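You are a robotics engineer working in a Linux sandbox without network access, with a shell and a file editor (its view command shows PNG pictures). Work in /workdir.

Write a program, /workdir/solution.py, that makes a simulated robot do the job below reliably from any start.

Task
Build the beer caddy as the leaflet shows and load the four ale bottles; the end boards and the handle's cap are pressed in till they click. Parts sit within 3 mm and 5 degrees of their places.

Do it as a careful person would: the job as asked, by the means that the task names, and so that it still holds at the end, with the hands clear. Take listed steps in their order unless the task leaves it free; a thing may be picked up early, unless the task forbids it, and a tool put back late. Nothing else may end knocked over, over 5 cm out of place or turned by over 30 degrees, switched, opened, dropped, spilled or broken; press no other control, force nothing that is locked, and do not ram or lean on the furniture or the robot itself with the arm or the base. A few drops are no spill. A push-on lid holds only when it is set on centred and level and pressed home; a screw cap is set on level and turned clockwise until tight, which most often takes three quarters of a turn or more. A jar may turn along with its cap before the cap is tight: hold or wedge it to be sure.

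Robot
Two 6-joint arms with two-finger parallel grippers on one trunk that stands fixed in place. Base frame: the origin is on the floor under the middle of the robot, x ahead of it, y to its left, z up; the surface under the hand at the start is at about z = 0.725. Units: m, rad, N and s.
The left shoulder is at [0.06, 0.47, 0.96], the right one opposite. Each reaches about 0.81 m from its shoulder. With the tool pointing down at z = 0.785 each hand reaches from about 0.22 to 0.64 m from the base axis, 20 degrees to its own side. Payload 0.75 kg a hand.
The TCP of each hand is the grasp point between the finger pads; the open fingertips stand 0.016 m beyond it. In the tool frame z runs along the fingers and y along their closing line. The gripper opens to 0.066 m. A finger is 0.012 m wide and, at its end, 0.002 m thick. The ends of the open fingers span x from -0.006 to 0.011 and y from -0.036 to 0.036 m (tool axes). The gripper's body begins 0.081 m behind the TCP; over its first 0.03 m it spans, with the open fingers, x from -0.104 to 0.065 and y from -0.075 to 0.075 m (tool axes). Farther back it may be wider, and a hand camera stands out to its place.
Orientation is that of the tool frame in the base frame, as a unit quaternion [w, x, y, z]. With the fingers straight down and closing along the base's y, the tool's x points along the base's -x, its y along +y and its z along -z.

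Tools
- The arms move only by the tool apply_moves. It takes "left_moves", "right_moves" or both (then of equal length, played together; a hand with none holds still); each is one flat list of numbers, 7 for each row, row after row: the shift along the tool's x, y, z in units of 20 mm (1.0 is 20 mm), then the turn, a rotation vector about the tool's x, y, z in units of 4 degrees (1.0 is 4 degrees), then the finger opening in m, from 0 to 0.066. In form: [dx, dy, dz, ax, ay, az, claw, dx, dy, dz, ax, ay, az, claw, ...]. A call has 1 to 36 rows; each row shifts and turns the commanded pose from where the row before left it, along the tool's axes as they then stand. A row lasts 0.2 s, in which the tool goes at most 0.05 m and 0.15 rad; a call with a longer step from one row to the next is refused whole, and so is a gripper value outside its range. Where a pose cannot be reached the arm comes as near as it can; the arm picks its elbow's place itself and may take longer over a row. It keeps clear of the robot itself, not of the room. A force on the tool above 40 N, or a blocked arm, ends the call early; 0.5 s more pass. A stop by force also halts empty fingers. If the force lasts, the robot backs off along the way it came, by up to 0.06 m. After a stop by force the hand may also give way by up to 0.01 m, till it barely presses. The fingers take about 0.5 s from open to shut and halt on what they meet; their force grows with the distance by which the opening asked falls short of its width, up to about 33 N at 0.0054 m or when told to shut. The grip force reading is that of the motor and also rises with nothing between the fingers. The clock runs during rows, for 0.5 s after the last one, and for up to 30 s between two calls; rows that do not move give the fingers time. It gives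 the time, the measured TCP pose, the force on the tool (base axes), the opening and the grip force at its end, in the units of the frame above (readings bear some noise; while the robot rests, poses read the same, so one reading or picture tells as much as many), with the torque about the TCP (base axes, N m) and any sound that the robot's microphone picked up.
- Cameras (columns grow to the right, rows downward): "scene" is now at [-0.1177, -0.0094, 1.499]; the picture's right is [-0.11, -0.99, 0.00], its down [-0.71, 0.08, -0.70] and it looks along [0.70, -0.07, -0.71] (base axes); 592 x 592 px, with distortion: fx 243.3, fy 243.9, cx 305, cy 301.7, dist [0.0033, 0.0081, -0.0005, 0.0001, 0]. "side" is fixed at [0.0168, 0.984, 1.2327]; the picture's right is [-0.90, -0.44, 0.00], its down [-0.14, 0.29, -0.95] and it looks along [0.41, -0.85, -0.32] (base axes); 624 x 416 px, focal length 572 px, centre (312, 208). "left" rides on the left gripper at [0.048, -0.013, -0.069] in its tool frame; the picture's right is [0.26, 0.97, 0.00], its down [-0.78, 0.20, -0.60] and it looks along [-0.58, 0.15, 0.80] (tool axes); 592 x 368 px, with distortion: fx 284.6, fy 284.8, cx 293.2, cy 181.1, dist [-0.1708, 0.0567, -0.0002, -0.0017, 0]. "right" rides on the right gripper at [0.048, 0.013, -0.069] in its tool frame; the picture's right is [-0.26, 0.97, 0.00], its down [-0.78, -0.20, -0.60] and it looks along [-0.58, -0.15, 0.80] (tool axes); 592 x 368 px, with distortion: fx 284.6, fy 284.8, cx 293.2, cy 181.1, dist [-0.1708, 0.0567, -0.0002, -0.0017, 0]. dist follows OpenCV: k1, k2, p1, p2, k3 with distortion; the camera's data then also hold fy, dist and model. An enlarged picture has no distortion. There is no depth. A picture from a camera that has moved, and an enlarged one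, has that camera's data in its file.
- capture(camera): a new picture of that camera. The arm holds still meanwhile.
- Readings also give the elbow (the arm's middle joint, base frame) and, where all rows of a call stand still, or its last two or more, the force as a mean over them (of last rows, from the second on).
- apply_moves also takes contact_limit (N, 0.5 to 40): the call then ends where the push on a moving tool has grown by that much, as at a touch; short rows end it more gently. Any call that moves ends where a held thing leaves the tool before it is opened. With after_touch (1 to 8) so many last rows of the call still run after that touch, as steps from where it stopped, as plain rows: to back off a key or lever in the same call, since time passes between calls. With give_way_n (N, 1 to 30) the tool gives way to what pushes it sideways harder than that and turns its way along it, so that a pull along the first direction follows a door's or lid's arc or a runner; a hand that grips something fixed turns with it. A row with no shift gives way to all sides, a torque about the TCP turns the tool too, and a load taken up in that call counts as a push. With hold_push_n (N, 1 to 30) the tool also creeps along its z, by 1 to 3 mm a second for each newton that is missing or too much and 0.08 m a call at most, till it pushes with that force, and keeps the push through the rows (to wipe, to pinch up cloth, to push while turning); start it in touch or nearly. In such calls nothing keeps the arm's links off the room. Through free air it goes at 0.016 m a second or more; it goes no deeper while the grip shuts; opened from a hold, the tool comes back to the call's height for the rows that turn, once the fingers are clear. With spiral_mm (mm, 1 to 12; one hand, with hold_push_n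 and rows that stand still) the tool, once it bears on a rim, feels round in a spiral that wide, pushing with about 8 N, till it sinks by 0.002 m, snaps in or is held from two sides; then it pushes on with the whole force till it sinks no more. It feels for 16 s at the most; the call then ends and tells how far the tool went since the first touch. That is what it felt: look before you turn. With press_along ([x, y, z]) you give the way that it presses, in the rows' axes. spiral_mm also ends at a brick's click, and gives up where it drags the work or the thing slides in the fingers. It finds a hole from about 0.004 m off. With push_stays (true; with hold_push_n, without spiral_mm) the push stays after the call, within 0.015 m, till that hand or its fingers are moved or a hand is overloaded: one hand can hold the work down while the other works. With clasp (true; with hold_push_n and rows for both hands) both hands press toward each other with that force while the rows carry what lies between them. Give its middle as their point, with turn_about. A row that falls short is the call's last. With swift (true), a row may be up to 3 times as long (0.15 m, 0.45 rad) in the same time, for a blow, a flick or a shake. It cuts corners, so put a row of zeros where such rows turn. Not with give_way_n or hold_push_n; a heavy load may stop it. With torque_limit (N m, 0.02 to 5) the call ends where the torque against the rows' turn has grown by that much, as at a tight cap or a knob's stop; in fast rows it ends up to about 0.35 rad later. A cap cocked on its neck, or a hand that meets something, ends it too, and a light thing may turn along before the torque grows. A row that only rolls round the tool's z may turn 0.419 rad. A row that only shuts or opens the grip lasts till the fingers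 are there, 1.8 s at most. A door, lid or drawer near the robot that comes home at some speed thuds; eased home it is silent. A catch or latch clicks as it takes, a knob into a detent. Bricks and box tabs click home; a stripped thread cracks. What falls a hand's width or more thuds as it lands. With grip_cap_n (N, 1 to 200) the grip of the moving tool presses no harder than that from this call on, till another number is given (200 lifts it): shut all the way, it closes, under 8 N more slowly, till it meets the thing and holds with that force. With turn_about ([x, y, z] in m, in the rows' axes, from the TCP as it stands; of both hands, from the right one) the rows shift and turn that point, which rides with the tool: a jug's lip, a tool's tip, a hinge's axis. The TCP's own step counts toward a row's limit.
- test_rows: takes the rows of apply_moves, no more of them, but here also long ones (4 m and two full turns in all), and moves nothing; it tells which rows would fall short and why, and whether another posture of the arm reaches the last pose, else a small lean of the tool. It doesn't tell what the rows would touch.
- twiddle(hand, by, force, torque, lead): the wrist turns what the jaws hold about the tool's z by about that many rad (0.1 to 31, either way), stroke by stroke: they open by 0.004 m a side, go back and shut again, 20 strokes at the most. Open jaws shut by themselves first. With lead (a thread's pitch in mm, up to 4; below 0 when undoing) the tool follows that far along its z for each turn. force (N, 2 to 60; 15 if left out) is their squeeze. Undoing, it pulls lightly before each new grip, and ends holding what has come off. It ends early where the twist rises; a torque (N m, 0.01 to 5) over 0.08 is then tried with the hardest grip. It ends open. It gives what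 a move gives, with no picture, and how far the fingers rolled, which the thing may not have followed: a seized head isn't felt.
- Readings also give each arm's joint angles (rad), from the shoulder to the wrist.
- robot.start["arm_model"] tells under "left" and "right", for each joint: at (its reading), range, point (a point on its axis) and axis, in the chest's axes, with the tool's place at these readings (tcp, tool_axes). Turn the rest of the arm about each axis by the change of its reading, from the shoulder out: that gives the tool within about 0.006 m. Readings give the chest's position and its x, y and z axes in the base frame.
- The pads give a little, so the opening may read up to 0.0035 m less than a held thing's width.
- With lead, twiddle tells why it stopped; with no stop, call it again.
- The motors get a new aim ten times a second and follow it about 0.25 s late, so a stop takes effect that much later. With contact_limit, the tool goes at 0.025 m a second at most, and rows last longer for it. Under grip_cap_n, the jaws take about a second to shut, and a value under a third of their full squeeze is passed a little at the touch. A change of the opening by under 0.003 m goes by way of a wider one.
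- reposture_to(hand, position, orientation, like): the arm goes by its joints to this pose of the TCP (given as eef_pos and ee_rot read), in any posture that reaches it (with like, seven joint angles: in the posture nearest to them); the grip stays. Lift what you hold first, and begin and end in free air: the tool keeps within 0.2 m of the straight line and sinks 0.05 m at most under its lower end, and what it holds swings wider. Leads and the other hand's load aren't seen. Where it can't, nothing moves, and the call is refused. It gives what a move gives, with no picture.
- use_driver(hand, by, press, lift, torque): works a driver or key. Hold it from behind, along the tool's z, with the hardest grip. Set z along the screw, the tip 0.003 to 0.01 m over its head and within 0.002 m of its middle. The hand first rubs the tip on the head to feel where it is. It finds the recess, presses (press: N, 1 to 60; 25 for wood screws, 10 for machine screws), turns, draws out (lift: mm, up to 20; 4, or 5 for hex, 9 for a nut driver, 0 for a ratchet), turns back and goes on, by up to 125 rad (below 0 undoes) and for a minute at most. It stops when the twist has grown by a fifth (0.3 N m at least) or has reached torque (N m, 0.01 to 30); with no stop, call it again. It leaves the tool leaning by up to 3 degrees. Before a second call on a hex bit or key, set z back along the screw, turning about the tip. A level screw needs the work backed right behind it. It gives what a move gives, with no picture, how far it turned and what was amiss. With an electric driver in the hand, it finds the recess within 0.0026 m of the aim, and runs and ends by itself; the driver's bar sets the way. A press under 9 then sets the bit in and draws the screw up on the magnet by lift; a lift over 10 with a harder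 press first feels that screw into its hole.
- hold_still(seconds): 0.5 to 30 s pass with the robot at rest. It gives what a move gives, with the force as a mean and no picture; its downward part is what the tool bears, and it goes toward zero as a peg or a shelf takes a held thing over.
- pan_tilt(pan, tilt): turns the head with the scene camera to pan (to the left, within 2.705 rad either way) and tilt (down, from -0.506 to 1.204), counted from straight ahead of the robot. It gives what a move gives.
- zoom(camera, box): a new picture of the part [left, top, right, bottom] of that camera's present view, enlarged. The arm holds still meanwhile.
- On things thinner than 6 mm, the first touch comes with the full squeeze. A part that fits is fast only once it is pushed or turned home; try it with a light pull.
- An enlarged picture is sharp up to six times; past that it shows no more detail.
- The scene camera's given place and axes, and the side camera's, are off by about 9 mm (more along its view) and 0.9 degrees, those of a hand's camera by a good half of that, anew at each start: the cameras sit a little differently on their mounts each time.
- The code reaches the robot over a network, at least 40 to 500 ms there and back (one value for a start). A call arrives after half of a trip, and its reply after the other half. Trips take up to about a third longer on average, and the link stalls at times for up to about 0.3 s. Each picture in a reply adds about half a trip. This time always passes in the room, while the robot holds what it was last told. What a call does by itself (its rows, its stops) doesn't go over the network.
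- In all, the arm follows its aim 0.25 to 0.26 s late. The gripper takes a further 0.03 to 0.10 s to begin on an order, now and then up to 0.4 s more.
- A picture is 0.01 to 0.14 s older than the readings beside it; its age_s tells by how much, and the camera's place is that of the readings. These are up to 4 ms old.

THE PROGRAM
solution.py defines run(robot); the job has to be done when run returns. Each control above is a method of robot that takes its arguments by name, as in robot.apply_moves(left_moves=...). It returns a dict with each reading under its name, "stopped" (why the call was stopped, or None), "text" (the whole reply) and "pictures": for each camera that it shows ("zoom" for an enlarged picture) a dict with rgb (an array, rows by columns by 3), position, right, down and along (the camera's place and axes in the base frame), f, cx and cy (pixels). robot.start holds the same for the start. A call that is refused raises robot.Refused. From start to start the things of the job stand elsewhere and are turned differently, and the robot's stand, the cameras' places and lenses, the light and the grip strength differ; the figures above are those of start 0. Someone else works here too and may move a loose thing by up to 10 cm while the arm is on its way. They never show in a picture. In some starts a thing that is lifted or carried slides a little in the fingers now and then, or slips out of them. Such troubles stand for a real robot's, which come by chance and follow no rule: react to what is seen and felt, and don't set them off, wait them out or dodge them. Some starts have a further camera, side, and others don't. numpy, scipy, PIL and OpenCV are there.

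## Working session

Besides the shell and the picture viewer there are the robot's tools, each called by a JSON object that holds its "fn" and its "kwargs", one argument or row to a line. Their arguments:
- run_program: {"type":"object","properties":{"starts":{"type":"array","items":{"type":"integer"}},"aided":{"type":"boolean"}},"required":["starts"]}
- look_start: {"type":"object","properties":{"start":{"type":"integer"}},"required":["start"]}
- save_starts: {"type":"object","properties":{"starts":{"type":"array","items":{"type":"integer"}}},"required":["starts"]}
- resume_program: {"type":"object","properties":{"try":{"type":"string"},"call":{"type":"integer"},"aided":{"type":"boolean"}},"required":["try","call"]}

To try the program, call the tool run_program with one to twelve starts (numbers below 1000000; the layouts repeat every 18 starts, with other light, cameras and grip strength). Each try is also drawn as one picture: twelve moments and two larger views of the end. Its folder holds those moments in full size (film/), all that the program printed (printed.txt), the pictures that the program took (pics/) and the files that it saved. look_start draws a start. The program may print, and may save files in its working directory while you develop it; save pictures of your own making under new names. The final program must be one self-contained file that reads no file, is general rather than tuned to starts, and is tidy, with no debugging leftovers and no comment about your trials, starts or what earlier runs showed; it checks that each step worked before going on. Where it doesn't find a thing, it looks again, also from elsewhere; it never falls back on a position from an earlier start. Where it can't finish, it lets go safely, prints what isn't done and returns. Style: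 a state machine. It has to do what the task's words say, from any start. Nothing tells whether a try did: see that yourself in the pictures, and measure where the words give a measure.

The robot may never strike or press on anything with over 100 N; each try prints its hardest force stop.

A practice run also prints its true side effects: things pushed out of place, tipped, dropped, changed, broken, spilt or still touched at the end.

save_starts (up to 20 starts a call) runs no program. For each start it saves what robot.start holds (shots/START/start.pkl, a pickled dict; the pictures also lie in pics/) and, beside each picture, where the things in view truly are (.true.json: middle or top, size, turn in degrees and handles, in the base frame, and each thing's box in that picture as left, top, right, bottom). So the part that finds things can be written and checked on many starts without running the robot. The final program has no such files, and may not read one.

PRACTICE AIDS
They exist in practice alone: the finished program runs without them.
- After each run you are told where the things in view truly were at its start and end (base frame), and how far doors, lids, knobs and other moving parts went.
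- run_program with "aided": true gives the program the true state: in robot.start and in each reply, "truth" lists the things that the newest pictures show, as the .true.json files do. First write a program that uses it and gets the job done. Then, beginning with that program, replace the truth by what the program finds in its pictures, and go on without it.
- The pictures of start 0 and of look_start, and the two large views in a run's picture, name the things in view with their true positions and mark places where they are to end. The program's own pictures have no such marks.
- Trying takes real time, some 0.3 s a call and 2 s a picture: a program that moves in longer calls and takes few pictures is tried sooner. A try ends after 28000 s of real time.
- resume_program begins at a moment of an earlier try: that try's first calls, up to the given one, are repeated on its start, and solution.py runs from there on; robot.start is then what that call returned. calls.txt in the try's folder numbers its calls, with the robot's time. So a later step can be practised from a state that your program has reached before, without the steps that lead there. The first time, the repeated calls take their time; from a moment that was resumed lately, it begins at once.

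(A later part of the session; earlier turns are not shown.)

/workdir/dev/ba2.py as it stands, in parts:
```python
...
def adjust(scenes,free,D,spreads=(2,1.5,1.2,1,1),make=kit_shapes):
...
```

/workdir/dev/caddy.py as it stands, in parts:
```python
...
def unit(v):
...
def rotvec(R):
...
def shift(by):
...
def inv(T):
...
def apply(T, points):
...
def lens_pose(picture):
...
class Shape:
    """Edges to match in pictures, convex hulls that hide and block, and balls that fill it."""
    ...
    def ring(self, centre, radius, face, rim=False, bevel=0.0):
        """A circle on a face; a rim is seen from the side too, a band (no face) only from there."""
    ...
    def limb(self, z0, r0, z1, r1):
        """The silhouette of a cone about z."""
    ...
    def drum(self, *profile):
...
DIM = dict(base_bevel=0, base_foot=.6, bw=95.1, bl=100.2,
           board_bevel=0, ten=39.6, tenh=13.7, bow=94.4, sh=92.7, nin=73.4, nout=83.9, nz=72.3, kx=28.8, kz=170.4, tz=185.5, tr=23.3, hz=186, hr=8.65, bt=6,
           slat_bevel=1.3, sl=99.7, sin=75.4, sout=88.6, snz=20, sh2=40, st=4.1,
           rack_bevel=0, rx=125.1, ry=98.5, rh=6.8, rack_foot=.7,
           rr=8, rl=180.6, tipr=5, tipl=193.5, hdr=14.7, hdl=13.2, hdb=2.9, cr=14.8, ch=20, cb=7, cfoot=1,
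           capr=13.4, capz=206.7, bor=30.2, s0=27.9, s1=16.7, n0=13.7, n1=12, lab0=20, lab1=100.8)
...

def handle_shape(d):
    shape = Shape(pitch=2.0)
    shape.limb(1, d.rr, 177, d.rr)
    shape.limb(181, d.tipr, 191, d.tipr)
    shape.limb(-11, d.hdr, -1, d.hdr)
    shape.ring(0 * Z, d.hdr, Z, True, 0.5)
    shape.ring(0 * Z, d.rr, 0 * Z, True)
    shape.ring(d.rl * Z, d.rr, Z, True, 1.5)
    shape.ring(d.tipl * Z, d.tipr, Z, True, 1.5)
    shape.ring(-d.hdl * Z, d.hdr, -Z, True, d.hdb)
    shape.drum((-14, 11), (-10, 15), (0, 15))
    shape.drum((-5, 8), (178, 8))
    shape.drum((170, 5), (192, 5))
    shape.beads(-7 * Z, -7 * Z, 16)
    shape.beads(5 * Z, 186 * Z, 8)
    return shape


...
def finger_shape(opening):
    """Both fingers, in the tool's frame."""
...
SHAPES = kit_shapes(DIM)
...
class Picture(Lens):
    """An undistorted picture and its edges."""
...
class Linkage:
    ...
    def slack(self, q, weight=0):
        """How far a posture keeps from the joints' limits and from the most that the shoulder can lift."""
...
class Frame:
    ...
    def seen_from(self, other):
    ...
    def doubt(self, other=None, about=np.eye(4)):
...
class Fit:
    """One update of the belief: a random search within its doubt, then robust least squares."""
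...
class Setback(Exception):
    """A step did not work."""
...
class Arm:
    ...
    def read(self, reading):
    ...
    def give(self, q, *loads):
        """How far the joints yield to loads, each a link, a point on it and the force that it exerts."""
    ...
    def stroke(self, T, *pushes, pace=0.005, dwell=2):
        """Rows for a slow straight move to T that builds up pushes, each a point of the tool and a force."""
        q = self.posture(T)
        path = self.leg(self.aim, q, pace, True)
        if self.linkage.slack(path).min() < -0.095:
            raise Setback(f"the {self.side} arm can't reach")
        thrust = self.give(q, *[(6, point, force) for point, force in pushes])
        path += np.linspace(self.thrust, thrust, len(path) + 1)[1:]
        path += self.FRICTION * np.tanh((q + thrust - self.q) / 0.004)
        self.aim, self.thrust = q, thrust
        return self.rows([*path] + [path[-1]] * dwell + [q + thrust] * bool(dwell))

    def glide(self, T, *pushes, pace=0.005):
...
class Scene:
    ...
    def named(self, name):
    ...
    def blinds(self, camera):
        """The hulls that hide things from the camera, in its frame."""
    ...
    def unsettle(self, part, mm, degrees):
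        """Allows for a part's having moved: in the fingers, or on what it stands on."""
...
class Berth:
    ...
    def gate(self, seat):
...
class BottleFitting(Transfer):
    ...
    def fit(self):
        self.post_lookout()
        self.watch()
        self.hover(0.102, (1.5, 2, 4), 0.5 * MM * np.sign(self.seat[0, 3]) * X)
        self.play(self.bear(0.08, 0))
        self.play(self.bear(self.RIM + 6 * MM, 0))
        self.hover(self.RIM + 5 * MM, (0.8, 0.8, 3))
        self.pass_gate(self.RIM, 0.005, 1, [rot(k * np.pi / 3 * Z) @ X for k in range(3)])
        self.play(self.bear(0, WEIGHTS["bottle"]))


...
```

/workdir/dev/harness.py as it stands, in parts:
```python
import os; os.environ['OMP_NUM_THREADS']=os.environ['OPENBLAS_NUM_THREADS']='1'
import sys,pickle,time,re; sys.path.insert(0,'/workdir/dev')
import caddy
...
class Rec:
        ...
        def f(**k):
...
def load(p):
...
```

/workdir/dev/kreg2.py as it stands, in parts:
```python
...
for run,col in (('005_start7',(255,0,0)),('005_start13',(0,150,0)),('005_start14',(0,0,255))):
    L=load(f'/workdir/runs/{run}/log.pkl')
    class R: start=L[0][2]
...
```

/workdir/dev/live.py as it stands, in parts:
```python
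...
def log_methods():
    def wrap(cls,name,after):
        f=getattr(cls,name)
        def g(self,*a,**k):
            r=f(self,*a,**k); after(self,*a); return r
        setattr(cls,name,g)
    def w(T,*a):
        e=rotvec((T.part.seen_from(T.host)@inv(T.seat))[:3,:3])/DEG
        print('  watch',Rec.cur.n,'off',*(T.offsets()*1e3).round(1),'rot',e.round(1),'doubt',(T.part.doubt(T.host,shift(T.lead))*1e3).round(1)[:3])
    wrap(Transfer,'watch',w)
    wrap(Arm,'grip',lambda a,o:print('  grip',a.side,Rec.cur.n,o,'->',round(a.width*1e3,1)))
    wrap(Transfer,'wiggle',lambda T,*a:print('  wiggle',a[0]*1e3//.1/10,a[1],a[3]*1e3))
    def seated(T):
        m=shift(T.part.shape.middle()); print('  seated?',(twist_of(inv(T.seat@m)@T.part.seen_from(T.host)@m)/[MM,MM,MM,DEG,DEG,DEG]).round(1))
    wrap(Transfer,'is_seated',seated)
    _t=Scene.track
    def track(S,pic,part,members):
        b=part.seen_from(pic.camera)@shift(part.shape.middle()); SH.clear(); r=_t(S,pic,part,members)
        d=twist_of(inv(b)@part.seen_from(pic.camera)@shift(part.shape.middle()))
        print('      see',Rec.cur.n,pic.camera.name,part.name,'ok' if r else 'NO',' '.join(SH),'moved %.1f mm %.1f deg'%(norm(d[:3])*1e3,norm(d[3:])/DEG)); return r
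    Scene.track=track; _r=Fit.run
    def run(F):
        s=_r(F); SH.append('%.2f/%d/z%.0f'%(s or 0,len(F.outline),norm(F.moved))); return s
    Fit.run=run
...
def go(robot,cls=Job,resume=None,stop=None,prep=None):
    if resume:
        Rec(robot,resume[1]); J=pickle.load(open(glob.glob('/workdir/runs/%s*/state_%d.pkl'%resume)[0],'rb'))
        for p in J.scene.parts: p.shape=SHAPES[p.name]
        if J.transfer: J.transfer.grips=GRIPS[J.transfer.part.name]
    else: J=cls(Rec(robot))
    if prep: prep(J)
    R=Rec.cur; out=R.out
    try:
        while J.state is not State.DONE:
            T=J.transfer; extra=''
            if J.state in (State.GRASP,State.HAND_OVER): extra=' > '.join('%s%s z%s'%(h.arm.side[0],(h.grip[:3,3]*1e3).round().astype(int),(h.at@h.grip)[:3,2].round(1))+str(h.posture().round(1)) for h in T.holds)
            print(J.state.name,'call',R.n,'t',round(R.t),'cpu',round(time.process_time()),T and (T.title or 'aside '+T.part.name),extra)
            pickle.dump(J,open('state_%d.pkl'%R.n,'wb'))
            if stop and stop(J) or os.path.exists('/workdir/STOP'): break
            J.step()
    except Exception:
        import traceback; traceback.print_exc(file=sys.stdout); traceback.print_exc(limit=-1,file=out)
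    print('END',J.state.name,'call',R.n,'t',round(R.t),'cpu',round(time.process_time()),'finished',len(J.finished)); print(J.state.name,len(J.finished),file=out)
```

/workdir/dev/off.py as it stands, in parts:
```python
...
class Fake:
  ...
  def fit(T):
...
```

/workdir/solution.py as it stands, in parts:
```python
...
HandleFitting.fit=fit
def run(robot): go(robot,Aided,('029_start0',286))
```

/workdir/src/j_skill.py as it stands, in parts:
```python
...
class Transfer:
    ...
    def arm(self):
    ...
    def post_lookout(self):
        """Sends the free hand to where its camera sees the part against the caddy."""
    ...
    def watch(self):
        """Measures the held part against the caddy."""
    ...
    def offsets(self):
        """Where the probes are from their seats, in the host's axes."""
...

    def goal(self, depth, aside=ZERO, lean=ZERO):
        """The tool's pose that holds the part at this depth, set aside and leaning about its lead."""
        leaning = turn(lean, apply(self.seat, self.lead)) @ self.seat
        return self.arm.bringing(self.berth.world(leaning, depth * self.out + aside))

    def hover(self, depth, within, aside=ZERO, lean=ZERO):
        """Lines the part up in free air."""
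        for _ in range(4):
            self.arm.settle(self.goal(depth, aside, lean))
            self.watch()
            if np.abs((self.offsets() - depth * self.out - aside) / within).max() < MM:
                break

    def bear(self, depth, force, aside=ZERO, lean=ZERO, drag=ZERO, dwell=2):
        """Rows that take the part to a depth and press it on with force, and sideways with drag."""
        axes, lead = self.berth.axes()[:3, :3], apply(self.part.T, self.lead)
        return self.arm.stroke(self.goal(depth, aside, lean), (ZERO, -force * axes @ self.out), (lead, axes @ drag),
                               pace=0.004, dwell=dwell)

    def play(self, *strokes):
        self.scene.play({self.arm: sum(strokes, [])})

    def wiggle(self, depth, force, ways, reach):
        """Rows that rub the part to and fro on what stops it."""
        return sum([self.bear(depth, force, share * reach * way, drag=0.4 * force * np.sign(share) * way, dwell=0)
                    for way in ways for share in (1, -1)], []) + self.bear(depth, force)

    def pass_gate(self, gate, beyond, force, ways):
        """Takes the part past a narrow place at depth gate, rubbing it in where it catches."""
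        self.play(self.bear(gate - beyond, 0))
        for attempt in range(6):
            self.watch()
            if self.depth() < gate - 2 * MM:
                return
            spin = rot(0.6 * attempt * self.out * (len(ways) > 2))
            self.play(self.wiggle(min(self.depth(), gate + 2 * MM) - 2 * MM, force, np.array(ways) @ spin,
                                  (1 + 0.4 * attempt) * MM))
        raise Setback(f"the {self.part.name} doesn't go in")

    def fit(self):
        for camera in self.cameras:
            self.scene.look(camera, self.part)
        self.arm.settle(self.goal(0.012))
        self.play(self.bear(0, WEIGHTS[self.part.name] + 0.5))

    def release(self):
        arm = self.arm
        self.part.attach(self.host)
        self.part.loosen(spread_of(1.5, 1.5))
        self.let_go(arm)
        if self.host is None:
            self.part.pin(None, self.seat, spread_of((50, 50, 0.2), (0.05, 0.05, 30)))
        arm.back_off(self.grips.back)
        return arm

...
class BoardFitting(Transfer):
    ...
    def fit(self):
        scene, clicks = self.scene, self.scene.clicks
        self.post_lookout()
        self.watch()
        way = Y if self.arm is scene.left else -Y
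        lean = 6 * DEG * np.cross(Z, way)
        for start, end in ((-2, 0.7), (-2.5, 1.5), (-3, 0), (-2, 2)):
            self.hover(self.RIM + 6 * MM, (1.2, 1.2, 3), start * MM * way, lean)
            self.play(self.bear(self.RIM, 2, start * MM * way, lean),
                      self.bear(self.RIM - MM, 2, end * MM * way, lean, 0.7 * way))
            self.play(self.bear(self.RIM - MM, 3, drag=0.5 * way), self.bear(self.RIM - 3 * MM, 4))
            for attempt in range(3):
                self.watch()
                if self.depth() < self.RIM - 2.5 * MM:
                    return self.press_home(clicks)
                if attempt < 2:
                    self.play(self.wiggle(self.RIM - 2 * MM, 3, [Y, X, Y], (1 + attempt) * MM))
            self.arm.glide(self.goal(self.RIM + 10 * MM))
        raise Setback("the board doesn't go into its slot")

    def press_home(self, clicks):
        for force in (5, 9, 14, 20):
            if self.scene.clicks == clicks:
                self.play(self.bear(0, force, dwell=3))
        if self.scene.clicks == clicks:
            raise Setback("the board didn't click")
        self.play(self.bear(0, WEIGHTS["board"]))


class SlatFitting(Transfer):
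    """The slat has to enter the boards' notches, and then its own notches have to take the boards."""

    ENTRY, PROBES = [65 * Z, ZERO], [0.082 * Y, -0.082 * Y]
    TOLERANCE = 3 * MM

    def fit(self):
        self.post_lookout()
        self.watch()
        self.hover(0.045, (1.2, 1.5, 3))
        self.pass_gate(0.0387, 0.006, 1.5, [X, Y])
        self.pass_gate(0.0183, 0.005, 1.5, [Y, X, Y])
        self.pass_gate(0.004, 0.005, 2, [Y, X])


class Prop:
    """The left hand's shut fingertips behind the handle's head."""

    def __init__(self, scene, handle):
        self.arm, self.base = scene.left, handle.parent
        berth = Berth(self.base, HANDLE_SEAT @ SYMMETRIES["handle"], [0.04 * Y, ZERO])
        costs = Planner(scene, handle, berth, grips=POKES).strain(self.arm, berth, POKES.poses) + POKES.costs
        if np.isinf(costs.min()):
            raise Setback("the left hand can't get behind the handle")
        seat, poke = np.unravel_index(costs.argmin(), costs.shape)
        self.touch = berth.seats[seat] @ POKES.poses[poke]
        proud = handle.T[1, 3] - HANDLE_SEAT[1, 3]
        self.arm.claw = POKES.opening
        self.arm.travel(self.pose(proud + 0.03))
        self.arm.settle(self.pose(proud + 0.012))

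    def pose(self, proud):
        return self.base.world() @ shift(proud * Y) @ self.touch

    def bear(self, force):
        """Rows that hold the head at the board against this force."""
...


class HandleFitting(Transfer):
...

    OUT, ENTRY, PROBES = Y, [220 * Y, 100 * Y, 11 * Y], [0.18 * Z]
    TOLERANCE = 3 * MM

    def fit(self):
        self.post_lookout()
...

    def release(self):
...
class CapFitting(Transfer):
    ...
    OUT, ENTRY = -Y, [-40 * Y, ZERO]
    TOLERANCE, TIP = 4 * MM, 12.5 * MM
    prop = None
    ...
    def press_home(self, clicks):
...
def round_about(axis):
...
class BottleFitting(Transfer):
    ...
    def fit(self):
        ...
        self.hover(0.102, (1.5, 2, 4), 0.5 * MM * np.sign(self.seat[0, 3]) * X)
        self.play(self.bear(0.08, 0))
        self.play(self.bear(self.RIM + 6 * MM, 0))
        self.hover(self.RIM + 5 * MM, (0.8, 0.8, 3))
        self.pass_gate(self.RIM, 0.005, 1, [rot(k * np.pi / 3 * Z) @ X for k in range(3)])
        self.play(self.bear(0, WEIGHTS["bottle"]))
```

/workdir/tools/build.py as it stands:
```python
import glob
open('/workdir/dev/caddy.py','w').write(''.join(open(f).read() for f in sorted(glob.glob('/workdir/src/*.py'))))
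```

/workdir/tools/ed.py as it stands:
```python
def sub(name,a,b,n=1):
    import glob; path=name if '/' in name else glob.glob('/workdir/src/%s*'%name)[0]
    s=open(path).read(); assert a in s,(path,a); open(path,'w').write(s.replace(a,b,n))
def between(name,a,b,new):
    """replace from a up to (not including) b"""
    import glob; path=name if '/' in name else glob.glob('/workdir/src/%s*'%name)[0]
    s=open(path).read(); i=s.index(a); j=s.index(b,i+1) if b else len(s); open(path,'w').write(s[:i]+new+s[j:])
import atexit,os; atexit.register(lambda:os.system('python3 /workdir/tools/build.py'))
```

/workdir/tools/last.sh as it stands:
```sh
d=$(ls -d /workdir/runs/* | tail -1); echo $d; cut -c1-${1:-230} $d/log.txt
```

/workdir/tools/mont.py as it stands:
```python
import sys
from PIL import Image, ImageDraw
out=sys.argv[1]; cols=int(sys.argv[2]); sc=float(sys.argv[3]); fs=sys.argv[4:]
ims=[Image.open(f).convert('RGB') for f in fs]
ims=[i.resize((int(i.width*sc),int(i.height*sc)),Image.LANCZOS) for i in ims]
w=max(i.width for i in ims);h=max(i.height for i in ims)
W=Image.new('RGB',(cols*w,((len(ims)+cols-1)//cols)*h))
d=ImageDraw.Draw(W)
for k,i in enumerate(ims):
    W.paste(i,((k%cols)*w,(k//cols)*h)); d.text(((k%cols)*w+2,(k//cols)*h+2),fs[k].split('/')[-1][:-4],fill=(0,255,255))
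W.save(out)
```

View /tmp/m.png

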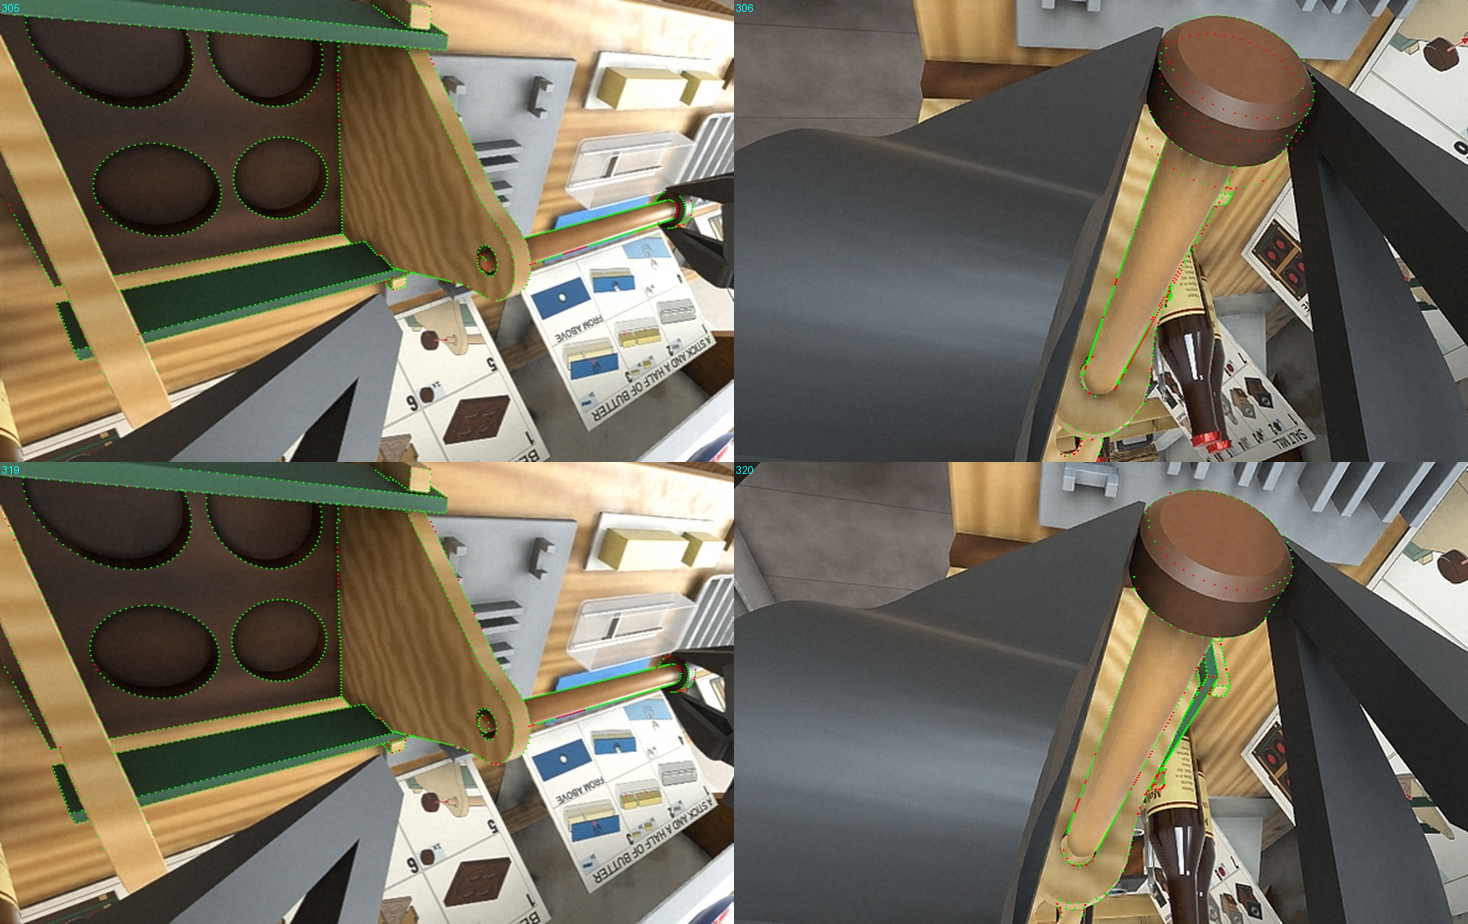

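```bash
cd /workdir; ls runs/029_start0/ov | sed -n '130,142p' | tr '\n' ' '; python3 - <<'E'
import glob,cv2,numpy as np,sys
sys.path.insert(0,'/workdir/dev')
from harness import load
def raw(run,n):
    L=[l[0] for l in load(f'runs/{run}/log.pkl') if l[1]=='zoom']; F=sorted(glob.glob(f'runs/{run}/pics/*zoom.png'))
    return cv2.imread(F[len(F)-len(L)+L.index(n)])
a=raw('029_start0',298); print(a.shape)
A=cv2.resize(a[165:245,255:375],None,fx=6,fy=6,interpolation=cv2.INTER_CUBIC)
b=raw('034_start0',320); B=cv2.resize(b[275:355,215:335],None,fx=6,fy=6,interpolation=cv2.INTER_CUBIC)
c=raw('029_start0',278); C=cv2.resize(c,(720,448),interpolation=cv2.INTER_CUBIC)
d=raw('034_start0',350); D=cv2.resize(d,(720,448),interpolation=cv2.INTER_CUBIC)
cv2.imwrite('/tmp/m.png',np.vstack([np.hstack([A,B]),np.hstack([C,D])]))
E
```

```text
267.jpg 269.jpg 270.jpg 271.jpg 275.jpg 278.jpg 280.jpg 285.jpg 288.jpg 289.jpg 290.jpg 292.jpg 293.jpg (592, 592, 3)
```

View /tmp/m.png

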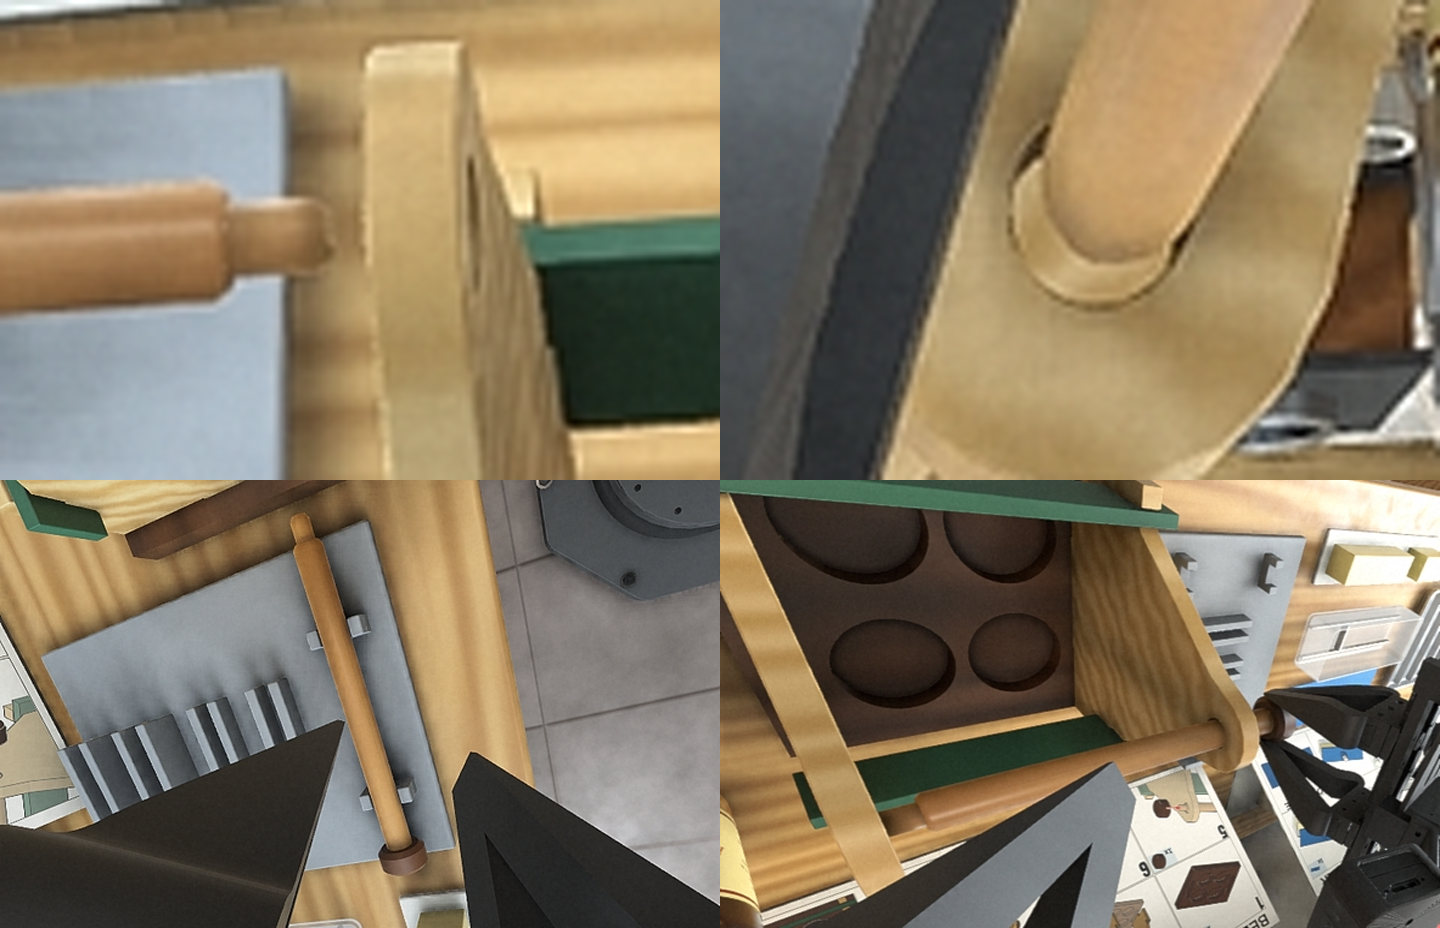

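```bash
cd /workdir; cat dev/ba2.py | head -60; cat > dev/pics.py <<'E'
from harness import *
import glob,json
def raw(run,n):
    d=glob.glob('/workdir/runs/%s*'%run)[0]
    L=[l[0] for l in load(d+'/log.pkl') if l[1]=='zoom']; F=sorted(glob.glob(d+'/pics/*zoom.png'),key=lambda f:int(f.split('/')[-1].split('_')[0])); f=F[len(F)-len(L)+L.index(n)]
    data=json.load(open(f[:-3]+'json')); data['rgb']=cv2.imread(f)[...,::-1]; return data
E
cat runs/029_start0/pics/366_zoom.json; python3 tools/mont.py /tmp/m.png 2 0.62 runs/029_start0/ov/{280,285}.jpg
```

```text
# bundle adjustment of shape dims. scenes: list of dict(objs=[(kind,T,sigma6)], views=[dict(p, C, hulls(cam frame))])
import caddy as c, numpy as np, pickle
from caddy import *
def adjust(scenes,free,D,spreads=(2,1.5,1.2,1,1),make=kit_shapes):
    D0=dict(D); nP=len(free)
    for sc in scenes: sc['T0']=[o[1].copy() for o in sc['objs']]
    for s in spreads:
        S=make(D); dS=[make({**D,k:D[k]+1e-3}) for k in free]
        dep={k:[j for j in range(nP) if dS[j][k].edges.shape==S[k].edges.shape and np.abs(dS[j][k].edges-S[k].edges).sum()+np.abs(dS[j][k].limbs-S[k].limbs).sum()>0] for k in S}
        HP=np.eye(nP)/1.5**2; gP=np.array([D0[k]-D[k] for k in free])/1.5**2; rr=[]
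        for sc in scenes:
            objs=sc['objs']; N=nP+6*len(objs); HH=np.zeros((N,N)); g=np.zeros(N)
            for v in sc['views']:
                pic=Picture(v['p']); Ts=[inv(v['C'])@o[1] for o in objs]; sh=[S[o[0]] for o in objs]
                O=Outline(pic,sh,Ts,list(v['hulls'])+[h for a,T,o in zip(sh,Ts,objs) if not o[0].startswith('fing') for h in placed(a.hulls,T)])
                r,w=pic.match(O.pixels,O.normals,s)
                from scipy.spatial import cKDTree
                pr=cKDTree(O.pixels).query_pairs(4.5,output_type='ndarray'); bad=pr[np.abs(((O.pixels[pr[:,0]]-O.pixels[pr[:,1]])*O.normals[pr[:,0]]).sum(1))>.7]; w[bad.ravel()]=0
                H=np.zeros((len(O),N)); H[:,nP:]=O.slope; Hc=-O.slope@np.vstack([adjoint(inv(T)) for T in Ts])
                for k,(o,T) in enumerate(zip(objs,Ts)):
                    m=O.owner==k
                    if m.any():
                        for j in dep[o[0]]: H[m,j]=((dS[j][o[0]].samples(inv(T)[:3,3])[0][O.rows[m]]-O.points[m])*O.slope[m,6*k:6*k+3]).sum(1)/1e-3
                W=w*O.length/(1+(r/(.6*s))**2)**2/.5**2; rr.append(np.median(np.abs(r[w>.5])))
                Ci=np.linalg.inv(Hc.T@(Hc*W[:,None])+np.eye(6)*v.get('stiff',1e4)); B=Hc.T@(H*W[:,None]); gc=Hc.T@(W*r); v['cov']=Ci; v['B']=B; v['gc']=gc
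                HH+=H.T@(H*W[:,None])-B.T@Ci@B; g+=H.T@(W*r)-B.T@Ci@gc
            for k,o in enumerate(objs):
                E=inv(o[1])@sc['T0'][k]; sl=slice(nP+6*k,nP+6*k+6); HH[sl,sl]+=np.diag(1/o[2]**2); g[sl]+=np.r_[E[:3,3],rotvec(E[:3,:3])]/o[2]**2
            Oi=np.linalg.inv(HH[nP:,nP:]); B=HH[nP:,:nP]; HP+=HH[:nP,:nP]-B.T@Oi@B; gP+=g[:nP]-B.T@Oi@g[nP:]; sc['back']=(Oi,B,g[nP:])
        d=np.linalg.solve(HP,gP)
        for j,k in enumerate(free): D[k]+=d[j]
        for sc in scenes:
            Oi,B,go=sc['back']; do=Oi@(go-B@d)
            sc['objs']=[(o[0],o[1]@nudge(do[6*k:6*k+6]),o[2]) for k,o in enumerate(sc['objs'])]
            for v in sc['views']: v['C']=v['C']@nudge(v['cov']@(v['gc']-v['B']@np.r_[d,do]))
        print('median px',np.nanmedian(rr),flush=True)
    print({k:round(float(D[k]),2) for k in free}); return D
if __name__=='__main__':
    from kin0 import read_pose
    ALL=pickle.load(open('fit2.pkl','rb')); scenes=[]; F=finger_shape(.066)
    for st,(objs,V,start) in ALL.items():
        sg=lambda k:np.array([.0004,.0004,.00001,.0001,.0001,.006] if k=='base' else [.002,.002,.002,.01,.01,.01] if k=='handle' else [.001,.001,.001,.003,.003,.006] if k in('board','slat') else [.001,.001,.00002,.0003,.0003,.01])
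        views=[dict(v,hulls=[h-[0,0,0,.006] for h in placed(F.hulls,inv(v['C0'])@read_pose(v['last'],v['cam']))] if v['cam'] in('left','right') else [],C=shift([0,0,.0008])@v['C']) for v in V if v['kind']=='zoom' and v['q']>.5]
        scenes.append(dict(objs=[(k,T,sg(k)) for k,T in objs],views=views,start=start,st=st))
    adjust(scenes,[k for k in DIM if k[0]!='f' and k not in('hz','sh2')],dict(DIM),(3,2,2,1.5,1.2,1,1))
    for sc in scenes:
        R=[T for k,T,_ in sc['objs'] if k=='rack'][0]; print([(k,np.round((inv(R)@T)[:3,3]*1e3,1).tolist()) for k,T,_ in sc['objs'] if k in('slat','board','handle')])
    pickle.dump(scenes,open('fit3.pkl','wb'))
{"position": [-0.1177, -0.0094, 1.499], "right": [-0.1053, -0.9944, 0.0], "down": [-0.7106, 0.0752, -0.6995], "along": [0.6956, -0.0737, -0.7146], "f": 1052.3, "cx": 453.6, "cy": 124.2, "age_s": 0.019}
```

View /tmp/m.png

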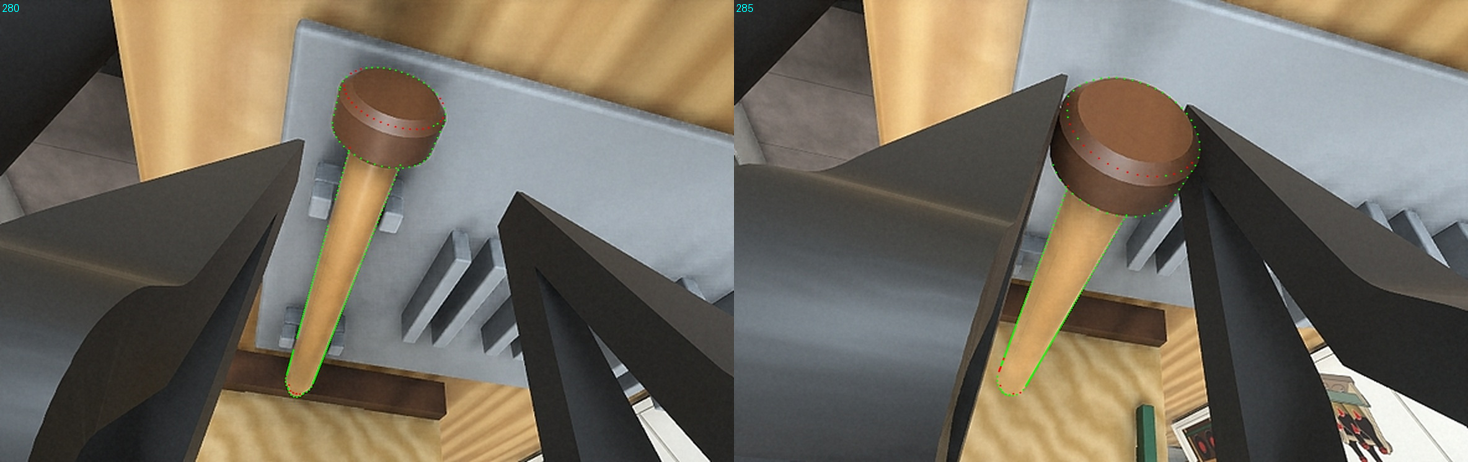

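```bash
cd /workdir/tools; python3 - <<'E'
from ed import *
between('b','def handle_shape','    shape.drum((-14, 11)','''def handle_shape(d):
    shape = Shape(pitch=2.0)
    shape.limb(1, d.rr, 177, d.rr)
    shape.limb(182, d.tipr, 190, d.tipr)
    shape.limb(-10, d.hdr, -1, d.hdr)
    shape.ring(0 * Z, d.hdr, Z, True)
    shape.ring(-d.hdl * Z, d.hdr, -Z, True)
    shape.ring(-d.hdl2 * Z, d.hdr2, -Z, True)
    shape.ring(d.tipl * Z, d.tipr, Z, True, 2)
''')
sub('b','hdl=13.2, hdb=2.9','hdl=11, hdl2=13.6, hdr2=12.2')
E
cd ../dev; cat > /tmp/a.py <<'E'
from pics import *
from ba2 import adjust
import live; Fit.run=harness._run if 0 else sys.modules['harness']._run
scenes=[]
def view(st,n,cam):
    J=pickle.load(open('/workdir/runs/029_start0/state_%d.pkl'%st,'rb')); S=J.scene; h,=S.named('handle'); h.shape=SHAPES['handle']; data=raw('029',n)
    c=S.head
    if cam!='scene': a=getattr(S,cam); a.read(lens_pose(data)@inv(a.mount)); c=a.camera
    if n==280: a.fingers.shape=finger_shape(.048)
    S.unsettle(h,2,2); print(n,S.fit(Picture(data,c),[h],0))
    scenes.append(dict(objs=[('handle',np.eye(4),np.ones(6)*1e-5)],views=[dict(p=data,C=c.seen_from(h),hulls=S.blinds(c),stiff=1e2)]))
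view(278,278,'left'); view(278,280,'left'); view(285,285,'left'); view(286,289,'left'); view(286,288,'right'); view(286,290,'scene')
adjust(scenes,['hdr','hdl','hdl2','hdr2','tipl','tipr'],dict(DIM),(3,2,2,1.5,1.2,1,1))
E
PYTHONPATH=. python3 /tmp/a.py
```

```text
Traceback (most recent call last):
  File "/tmp/a.py", line 1, in <module>
    from pics import *
  File "/workdir/dev/pics.py", line 1, in <module>
    from harness import *
  File "/workdir/dev/harness.py", line 3, in <module>
    import caddy
  File "/workdir/dev/caddy.py", line 12, in <module>
    import cv2
ModuleNotFoundError: No module named 'cv2'
```

```bash
cd /workdir/dev; cp /tmp/a.py t4.py; python3 t4.py
```

```text
278 0.992739503028079
280 0.9154540482344069
285 0.8697372505290968
289 0.818221197682391
288 0.7587677873616819
290 0.9237530186305585
median px 0.20616181939840317
median px 0.17228390648961067
median px 0.15697113797068596
median px 0.15440815314650536
median px 0.14738932251930237
median px 0.13272011652588844
median px 0.1330178640782833
{'hdr': 14.84, 'hdl': 9.87, 'hdl2': 12.95, 'hdr2': 11.89, 'tipl': 193.81, 'tipr': 5.16}
```

```bash
cd /workdir/tools; python3 - <<'E'
from ed import *
sub('b','tipr=5, tipl=193.5, hdr=14.7, hdl=11, hdl2=13.6, hdr2=12.2','tipr=5.1, tipl=193.8, hdr=14.85, hdl=9.9, hdl2=12.95, hdr2=11.9')
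sub('b','shape.drum((-14, 11), (-10, 15), (0, 15))','shape.drum((-13, 12), (-10, 15), (0, 15))')
sub('b','shape.limb(-10, d.hdr','shape.limb(-9, d.hdr')
between('f','        path = self.leg(self.aim, q, pace, True)','        path += self.FRICTION','''        thrust = self.give(q, *[(6, point, force) for point, force in pushes])
        if self.linkage.slack(self.leg(self.aim, q, 0.01, True)).min() < -0.095:
            raise Setback(f"the {self.side} arm can't reach")
        path = self.leg(self.aim + self.thrust, q + thrust, pace, True)
''')
between('j','    def bear(self, depth, force','    def play(','''    def bear(self, depth, force, aside=ZERO, lean=ZERO, drag=ZERO, dwell=2):
        """Rows that take the part to a depth and press it on with force, and sideways with drag."""
        axes, lead = self.berth.axes()[:3, :3], apply(self.part.T, self.lead)
        return self.arm.stroke(self.goal(depth, aside, lean), (ZERO, -force * axes @ self.out), (lead, axes @ drag),
                               pace=0.003 if force else 0.005, dwell=dwell)

''')
between('j','    def wiggle(','    def fit(self):\n        for camera','''    def hook(self, gate, forces, start, end, lean):
        """Sets the part on the rim at depth gate, draws it from start to end so that it drops in, and rights it."""
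        (touch, press), way = forces, unit(end - start)
        self.play(self.bear(gate, touch, start, lean), self.bear(gate - MM, touch, end, lean, 0.35 * touch * way))
        self.play(self.bear(gate - MM, (touch + press) / 2, drag=0.25 * touch * way), self.bear(gate - 3 * MM, press))

    def wiggle(self, depth, force, ways, reach):
        """Rows that rub the part to and fro on what stops it."""
        return sum([self.bear(depth, force, sign * reach * way, drag=0.3 * force * sign * way, dwell=0)
                    for way in ways for sign in (1, -1)], []) + self.bear(depth, force)

    def is_past(self, gate):
        self.watch()
        return self.depth() < gate - 2 * MM

    def rub_in(self, gate, force, ways, attempts):
        """Rubs the part about till it is past a narrow place at depth gate; tells whether it is."""
        for attempt in range(attempts):
            if self.is_past(gate):
                return True
            spin = rot(0.6 * attempt * self.out * (len(ways) > 2))
            self.play(self.wiggle(min(self.depth(), gate + 2 * MM) - 2 * MM, force, np.array(ways) @ spin,
                                  (1 + 0.5 * attempt) * MM))
        return self.is_past(gate)

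    def pass_gate(self, gate, force, ways):
        self.play(self.bear(gate - 5 * MM, 0), self.bear(gate - 3 * MM, force / 2))
        if not self.rub_in(gate, force, ways, 6):
            raise Setback(f"the {self.part.name} doesn't go in")

''')
between('j','            self.play(self.bear(self.RIM, 2, start','            self.arm.glide(self.goal(self.RIM + 10','''            self.hook(self.RIM, (2, 4), start * MM * way, end * MM * way, lean)
            if self.rub_in(self.RIM - 0.5 * MM, 3, [X, Y], 2):
                return self.press_home(clicks)
''')
between('j','        self.pass_gate(0.0387','class Prop','''        self.pass_gate(0.0387, 2.5, [Y, X])
        self.pass_gate(0.0183, 2.5, [X, Y])
        self.pass_gate(0.0035, 3.5, [X, Y])


''')
between('j','    def fit(self):\n        self.post_lookout()\n        self.watch()\n        self.hover(0.2,','    def release(self):\n        arm = super().release()\n        self.scene.look','''    def goal(self, depth, aside=ZERO, lean=ZERO):
        """The rod is set aside by swinging it, since at the far hole it already lies in the near one."""
        return super().goal(depth, aside, lean + np.cross(aside, Y) / 0.158)

    def fit(self):
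        self.post_lookout()
        self.watch()
        self.thread(self.NEAR_HOLE, 7 * DEG)
        for depth in (0.13, 0.08):
            self.play(self.bear(depth, 0))
            if not self.is_past(depth + 0.015):
                raise Setback("the handle binds in the first hole")
        self.thread(self.FAR_HOLE, 0)

    def thread(self, gate, tilt):
        """Puts the thin tip into a hole and then hooks in the rod's shoulder, which meets the board at depth gate."""
        trim = ZERO
        for way in (-Z, -Z, X, -Z, -X, Z) * 2:
            lean, start = tilt * np.cross(Y, way), (-1.2 if tilt else -2) * MM * way
            if tilt and self.depth() > gate + 11 * MM:
                self.play(self.bear(gate + 26 * MM, 0, lean=lean))
                self.hover(gate + 24 * MM, (2, 4, 2), lean=lean)
            elif self.depth() > gate + 11 * MM:
                self.play(self.bear(gate + 20 * MM, 0, trim))
                self.watch()
            else:
                self.play(self.bear(gate + 9 * MM, 0, trim, lean))
            self.play(self.bear(gate + 4 * MM, 0, trim, lean))
            inside = self.is_past(gate + 13 * MM)
            trim = np.clip(trim - 0.5 * self.offsets()[0] * (X + Z), -4 * MM, 4 * MM)
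            if inside:
                self.hook(gate, (0.6, 1), trim + start, trim - start, lean)
                if self.is_past(gate):
                    return
                if self.depth() < gate - 0.8 * MM:
                    self.play(self.bear(gate - 5 * MM, 1))
                    if self.is_past(gate):
                        return
        raise Setback("the handle doesn't go through the hole")

''')
sub('j','''[220 * Y, 100 * Y, 11 * Y], [0.18 * Z]
    TOLERANCE = 3 * MM''','''[220 * Y, 100 * Y, 11 * Y], [0.18 * Z]
    TOLERANCE, NEAR_HOLE, FAR_HOLE = 3 * MM, 180.6 * MM, 16.6 * MM''')
between('j','    TOLERANCE, TIP = 4 * MM','    def release(self):\n        arm = super().release()\n        self.scene.play','''    TOLERANCE, TIP = 4 * MM, 13 * MM
    prop, push = None, 0

    def bear(self, depth, force, *more, **options):
        self.push = force
        return super().bear(depth, force, *more, **options)

    def play(self, *strokes):
        self.scene.play({self.arm: sum(strokes, []), self.prop.arm: self.prop.bear(self.push)})

    def fit(self):
        scene, clicks = self.scene, self.scene.clicks
        self.post_lookout()
        self.watch()
        self.cameras = [self.arm.camera, scene.head]
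        self.prop = Prop(scene, scene.named("handle")[0])
        for way in (-Z, X, Z, -X) * 2:
            lean = -10 * DEG * np.cross(self.out, way)
            self.hover(self.TIP + 9 * MM, (1.2, 3, 1.2), -2 * MM * way, lean)
            self.hook(self.TIP, (1, 2), -2 * MM * way, MM * way, lean)
            if self.rub_in(self.TIP - MM, 2, round_about(Y), 1):
                return self.press_home(clicks)
            self.play(self.bear(self.TIP + 10 * MM, 0))
        raise Setback("the cap doesn't go onto the handle")

''')
between('j','    def press_home(self, clicks):','class SlatFitting','\n')
sub('j','''    def fit(self):
        for camera''','''    def press_home(self, clicks):
        """Presses harder and harder till there is a click beyond those counted."""
        for force in (5, 8, 11, 15, 20):
            if self.scene.clicks == clicks:
                self.play(self.bear(0, force, dwell=3))
        self.play(self.bear(0, WEIGHTS[self.part.name]))
        if self.scene.clicks == clicks:
            raise Setback(f"the {self.part.name} didn't click")

    def fit(self):
        for camera''')
sub('j','self.pass_gate(self.RIM, 0.005, 1, [rot(k * np.pi / 3 * Z) @ X for k in range(3)])','self.pass_gate(self.RIM, 1.5, round_about(Z))')
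sub('j','''        self.play(self.bear(self.RIM + 6 * MM, 0))
        self.hover(self.RIM + 5 * MM, (0.8, 0.8, 3))
''','''        self.play(self.bear(self.RIM + 6 * MM, 0))
        self.watch()
''')
sub('j','''        self.play(self.bear(0.08, 0))
''','''        self.pass_gate(0.093, 1, [X])
''')
E
cd ..; python3 - <<'E'
s=open('dev/live.py').read()
s=s.replace("    wrap(Transfer,'wiggle'","    wrap(Transfer,'hook',lambda T,*a:print('  hook',Rec.cur.n,a[2]*1e3,a[3]*1e3))\n    wrap(Transfer,'wiggle'")
s=s.replace("'doubt',(T.part.doubt(T.host,shift(T.lead))*1e3).round(1)[:3])","'doubt',(T.part.doubt(T.host,shift(T.lead))*1e3).round(1)[:3],'caddy',(T.host.T[:2,3]*1e3).round(1),(rotvec(T.host.T[:3,:3])[2]/DEG).round(1))")
open('dev/live.py','w').write(s)
E
cat > solution.py <<'E'
import sys; sys.path.insert(0,'/workdir/dev')
from live import *
def run(robot): go(robot,Aided,('029_start0',286))
E
sed -n '/^class BoardFitting/,/^class Prop/p' src/j_skill.py
```

```text
class BoardFitting(Transfer):
    """The slot is barely wider than the board: one edge goes in first and is slid up to the wall."""

    ENTRY, PROBES = [40 * Z, ZERO], [0.04 * X, -0.04 * X]
    TOLERANCE, RIM = 3 * MM, 13 * MM

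    def fit(self):
        scene, clicks = self.scene, self.scene.clicks
        self.post_lookout()
        self.watch()
        way = Y if self.arm is scene.left else -Y
        lean = 6 * DEG * np.cross(Z, way)
        for start, end in ((-2, 0.7), (-2.5, 1.5), (-3, 0), (-2, 2)):
            self.hover(self.RIM + 6 * MM, (1.2, 1.2, 3), start * MM * way, lean)
            self.hook(self.RIM, (2, 4), start * MM * way, end * MM * way, lean)
            if self.rub_in(self.RIM - 0.5 * MM, 3, [X, Y], 2):
                return self.press_home(clicks)
            self.arm.glide(self.goal(self.RIM + 10 * MM))
        raise Setback("the board doesn't go into its slot")


class SlatFitting(Transfer):
    """The slat has to enter the boards' notches, and then its own notches have to take the boards."""

    ENTRY, PROBES = [65 * Z, ZERO], [0.082 * Y, -0.082 * Y]
    TOLERANCE = 3 * MM

    def fit(self):
        self.post_lookout()
        self.watch()
        self.hover(0.045, (1.2, 1.5, 3))
        self.pass_gate(0.0387, 2.5, [Y, X])
        self.pass_gate(0.0183, 2.5, [X, Y])
        self.pass_gate(0.0035, 3.5, [X, Y])


class Prop:
```

```bash
cd /workdir/tools; python3 - <<'E'
from ed import *
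sub('j','''        self.hover(0.102, (1.5, 2, 4), 0.5 * MM * np.sign(self.seat[0, 3]) * X)
''','''        self.hover(0.11, (3, 3, 4), 14 * MM * np.sign(self.seat[0, 3]) * X)
        self.play(self.bear(0.103, 0))
        self.watch()
''')
E
```

```text
(no output)
```

{"fn": "resume_program", "kwargs": {
  "try": "029_start0",
  "call": 286
}}

```text
start 0: the program ran to its end; ended at 740 s after 53 calls; force stops 0; side effects: none; picture: runs/035_start0/film.png
truly, at the start (base frame, m): caddy base middle [0.505, -0.047, 0.736], turned -89.0 degrees; caddy slat middle [0.455, 0.195, 0.753], turned -89.0 degrees; caddy slat middle [0.5, 0.195, 0.753], turned -89.0 degrees; caddy handle middle [0.401, 0.188, 0.751], turned 1.0 degrees; ale bottle middle [0.435, -0.204, 0.828], turned -90.0 degrees; ale bottle middle [0.455, -0.314, 0.828], turned -164.0 degrees; ale bottle middle [0.539, -0.2, 0.828], turned -94.0 degrees; ale bottle middle [0.582, -0.294, 0.828], turned -174.0 degrees; caddy end board middle [0.547, 0.196, 0.837], turned 1.0 degrees; caddy end board middle [0.597, 0.196, 0.837], turned 1.0 degrees; handle end cap middle [0.367, -0.261, 0.734], turned 41.0 degrees; mill hopper middle [0.44, -0.425, 0.752], turned -90.0 degrees; mill spindle middle [0.565, -0.43, 0.791], turned -90.0 degrees; spindle rest middle [0.565, -0.43, 0.733], turned -90.0 degrees; parts rack middle [0.495, 0.195, 0.745], turned -89.0 degrees; mill drawer middle [0.428, -0.52, 0.746], turned -90.0 degrees
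truly, at the end (base frame, m): caddy base middle [0.411, -0.029, 0.736], turned -91.0 degrees; caddy slat middle [0.489, -0.031, 0.807], turned -91.0 degrees; caddy slat middle [0.331, -0.027, 0.807], turned -91.0 degrees; caddy handle middle [0.411, -0.029, 0.918], turned -1.0 degrees; ale bottle middle [0.435, -0.204, 0.828], turned -90.0 degrees; ale bottle middle [0.455, -0.314, 0.828], turned -164.0 degrees; ale bottle middle [0.539, -0.2, 0.828], turned -94.0 degrees; ale bottle middle [0.582, -0.294, 0.828], turned -174.0 degrees; caddy end board middle [0.409, -0.111, 0.838], turned -91.0 degrees; caddy end board middle [0.412, 0.053, 0.838], turned 89.0 degrees; handle end cap middle [0.367, -0.261, 0.734], turned 41.0 degrees; parts rack middle [0.496, 0.195, 0.745], turned -89.0 degrees; whole butter stick middle [0.39, 0.4, 0.747], turned -90.0 degrees; egg middle [0.757, 0.348, 1.076], turned 17.0 degrees; butter board middle [0.39, 0.445, 0.728], turned -90.0 degrees; side plate middle [0.765, 0.35, 1.06], turned 90.0 degrees
DONE 5
```

```bash
cd /workdir; sh tools/last.sh 170 | grep -v "see .* ok " | sed 's/doubt \[[^]]*\]//' | head -150
```

```text
/workdir/runs/035_start0
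FIT call 286 t 0 cpu 0 the handle 
  watch 290 off [  1.7 220.5  -1.4] rot [-0.2  0.3  0.3]  caddy [411.2 -27.6] -0.5
  watch 296 off [  1.4 205.2  -1.7] rot [-6.7 -0.2  0.2]  caddy [411.1 -27.6] -0.5
  watch 300 off [ -1.6 184.8  -0.1] rot [-7.3  0.6 -0.2]  caddy [411.1 -27.7] -0.5
  hook 302 [0.78 0.   1.26] [ 0.78  0.   -1.14]
  watch 305 off [  0.5 175.    0.5] rot [ 0.4 -0.4  0.4]  caddy [411.1 -27.8] -0.5
  watch 309 off [ -0.3 131.7  -0.4] rot [ 0.  -0.3 -0.1]  caddy [411.1 -27.8] -0.5
  watch 313 off [-1.1 82.2  0. ] rot [-0.  -0.2  0. ]  caddy [411.1 -27.8] -0.5
  watch 317 off [ 2.1 37.3 -0.8] rot [ 0.4 -0.   0.7]  caddy [411.2 -27.9] -0.5
  watch 321 off [ 0.3 20.4  0.8] rot [-0.1 -0.6  0.1]  caddy [411.3 -28.1] -0.6
  hook 323 [-0.15  0.    1.61] [-0.15  0.   -2.39]
  watch 326 off [-1.5 11.3  0.7] rot [-0.3 -0.  -0.2]  caddy [411.4 -28. ] -0.6
RELEASE call 326 t 700 cpu 4 the handle 
  grip left 327 0.048 -> 48.2
CHECK call 333 t 724 cpu 5 the handle 
  seated? [ 0.1 -0.6 -3.7 -0.1 -0.1 -0. ]
  seated? [-0.8 -1.  -3.5 -0.   0.  -0. ]
  seated? [-0.5 -1.1 -3.5 -0.1  0.1 -0. ]
CHECK: the handle doesn't sit in its place
RECOVER call 339 t 739 cpu 6 the handle 
GIVE_UP call 339 t 739 cpu 6 the handle 
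END DONE call 339 t 739 cpu 6 finished 5
```

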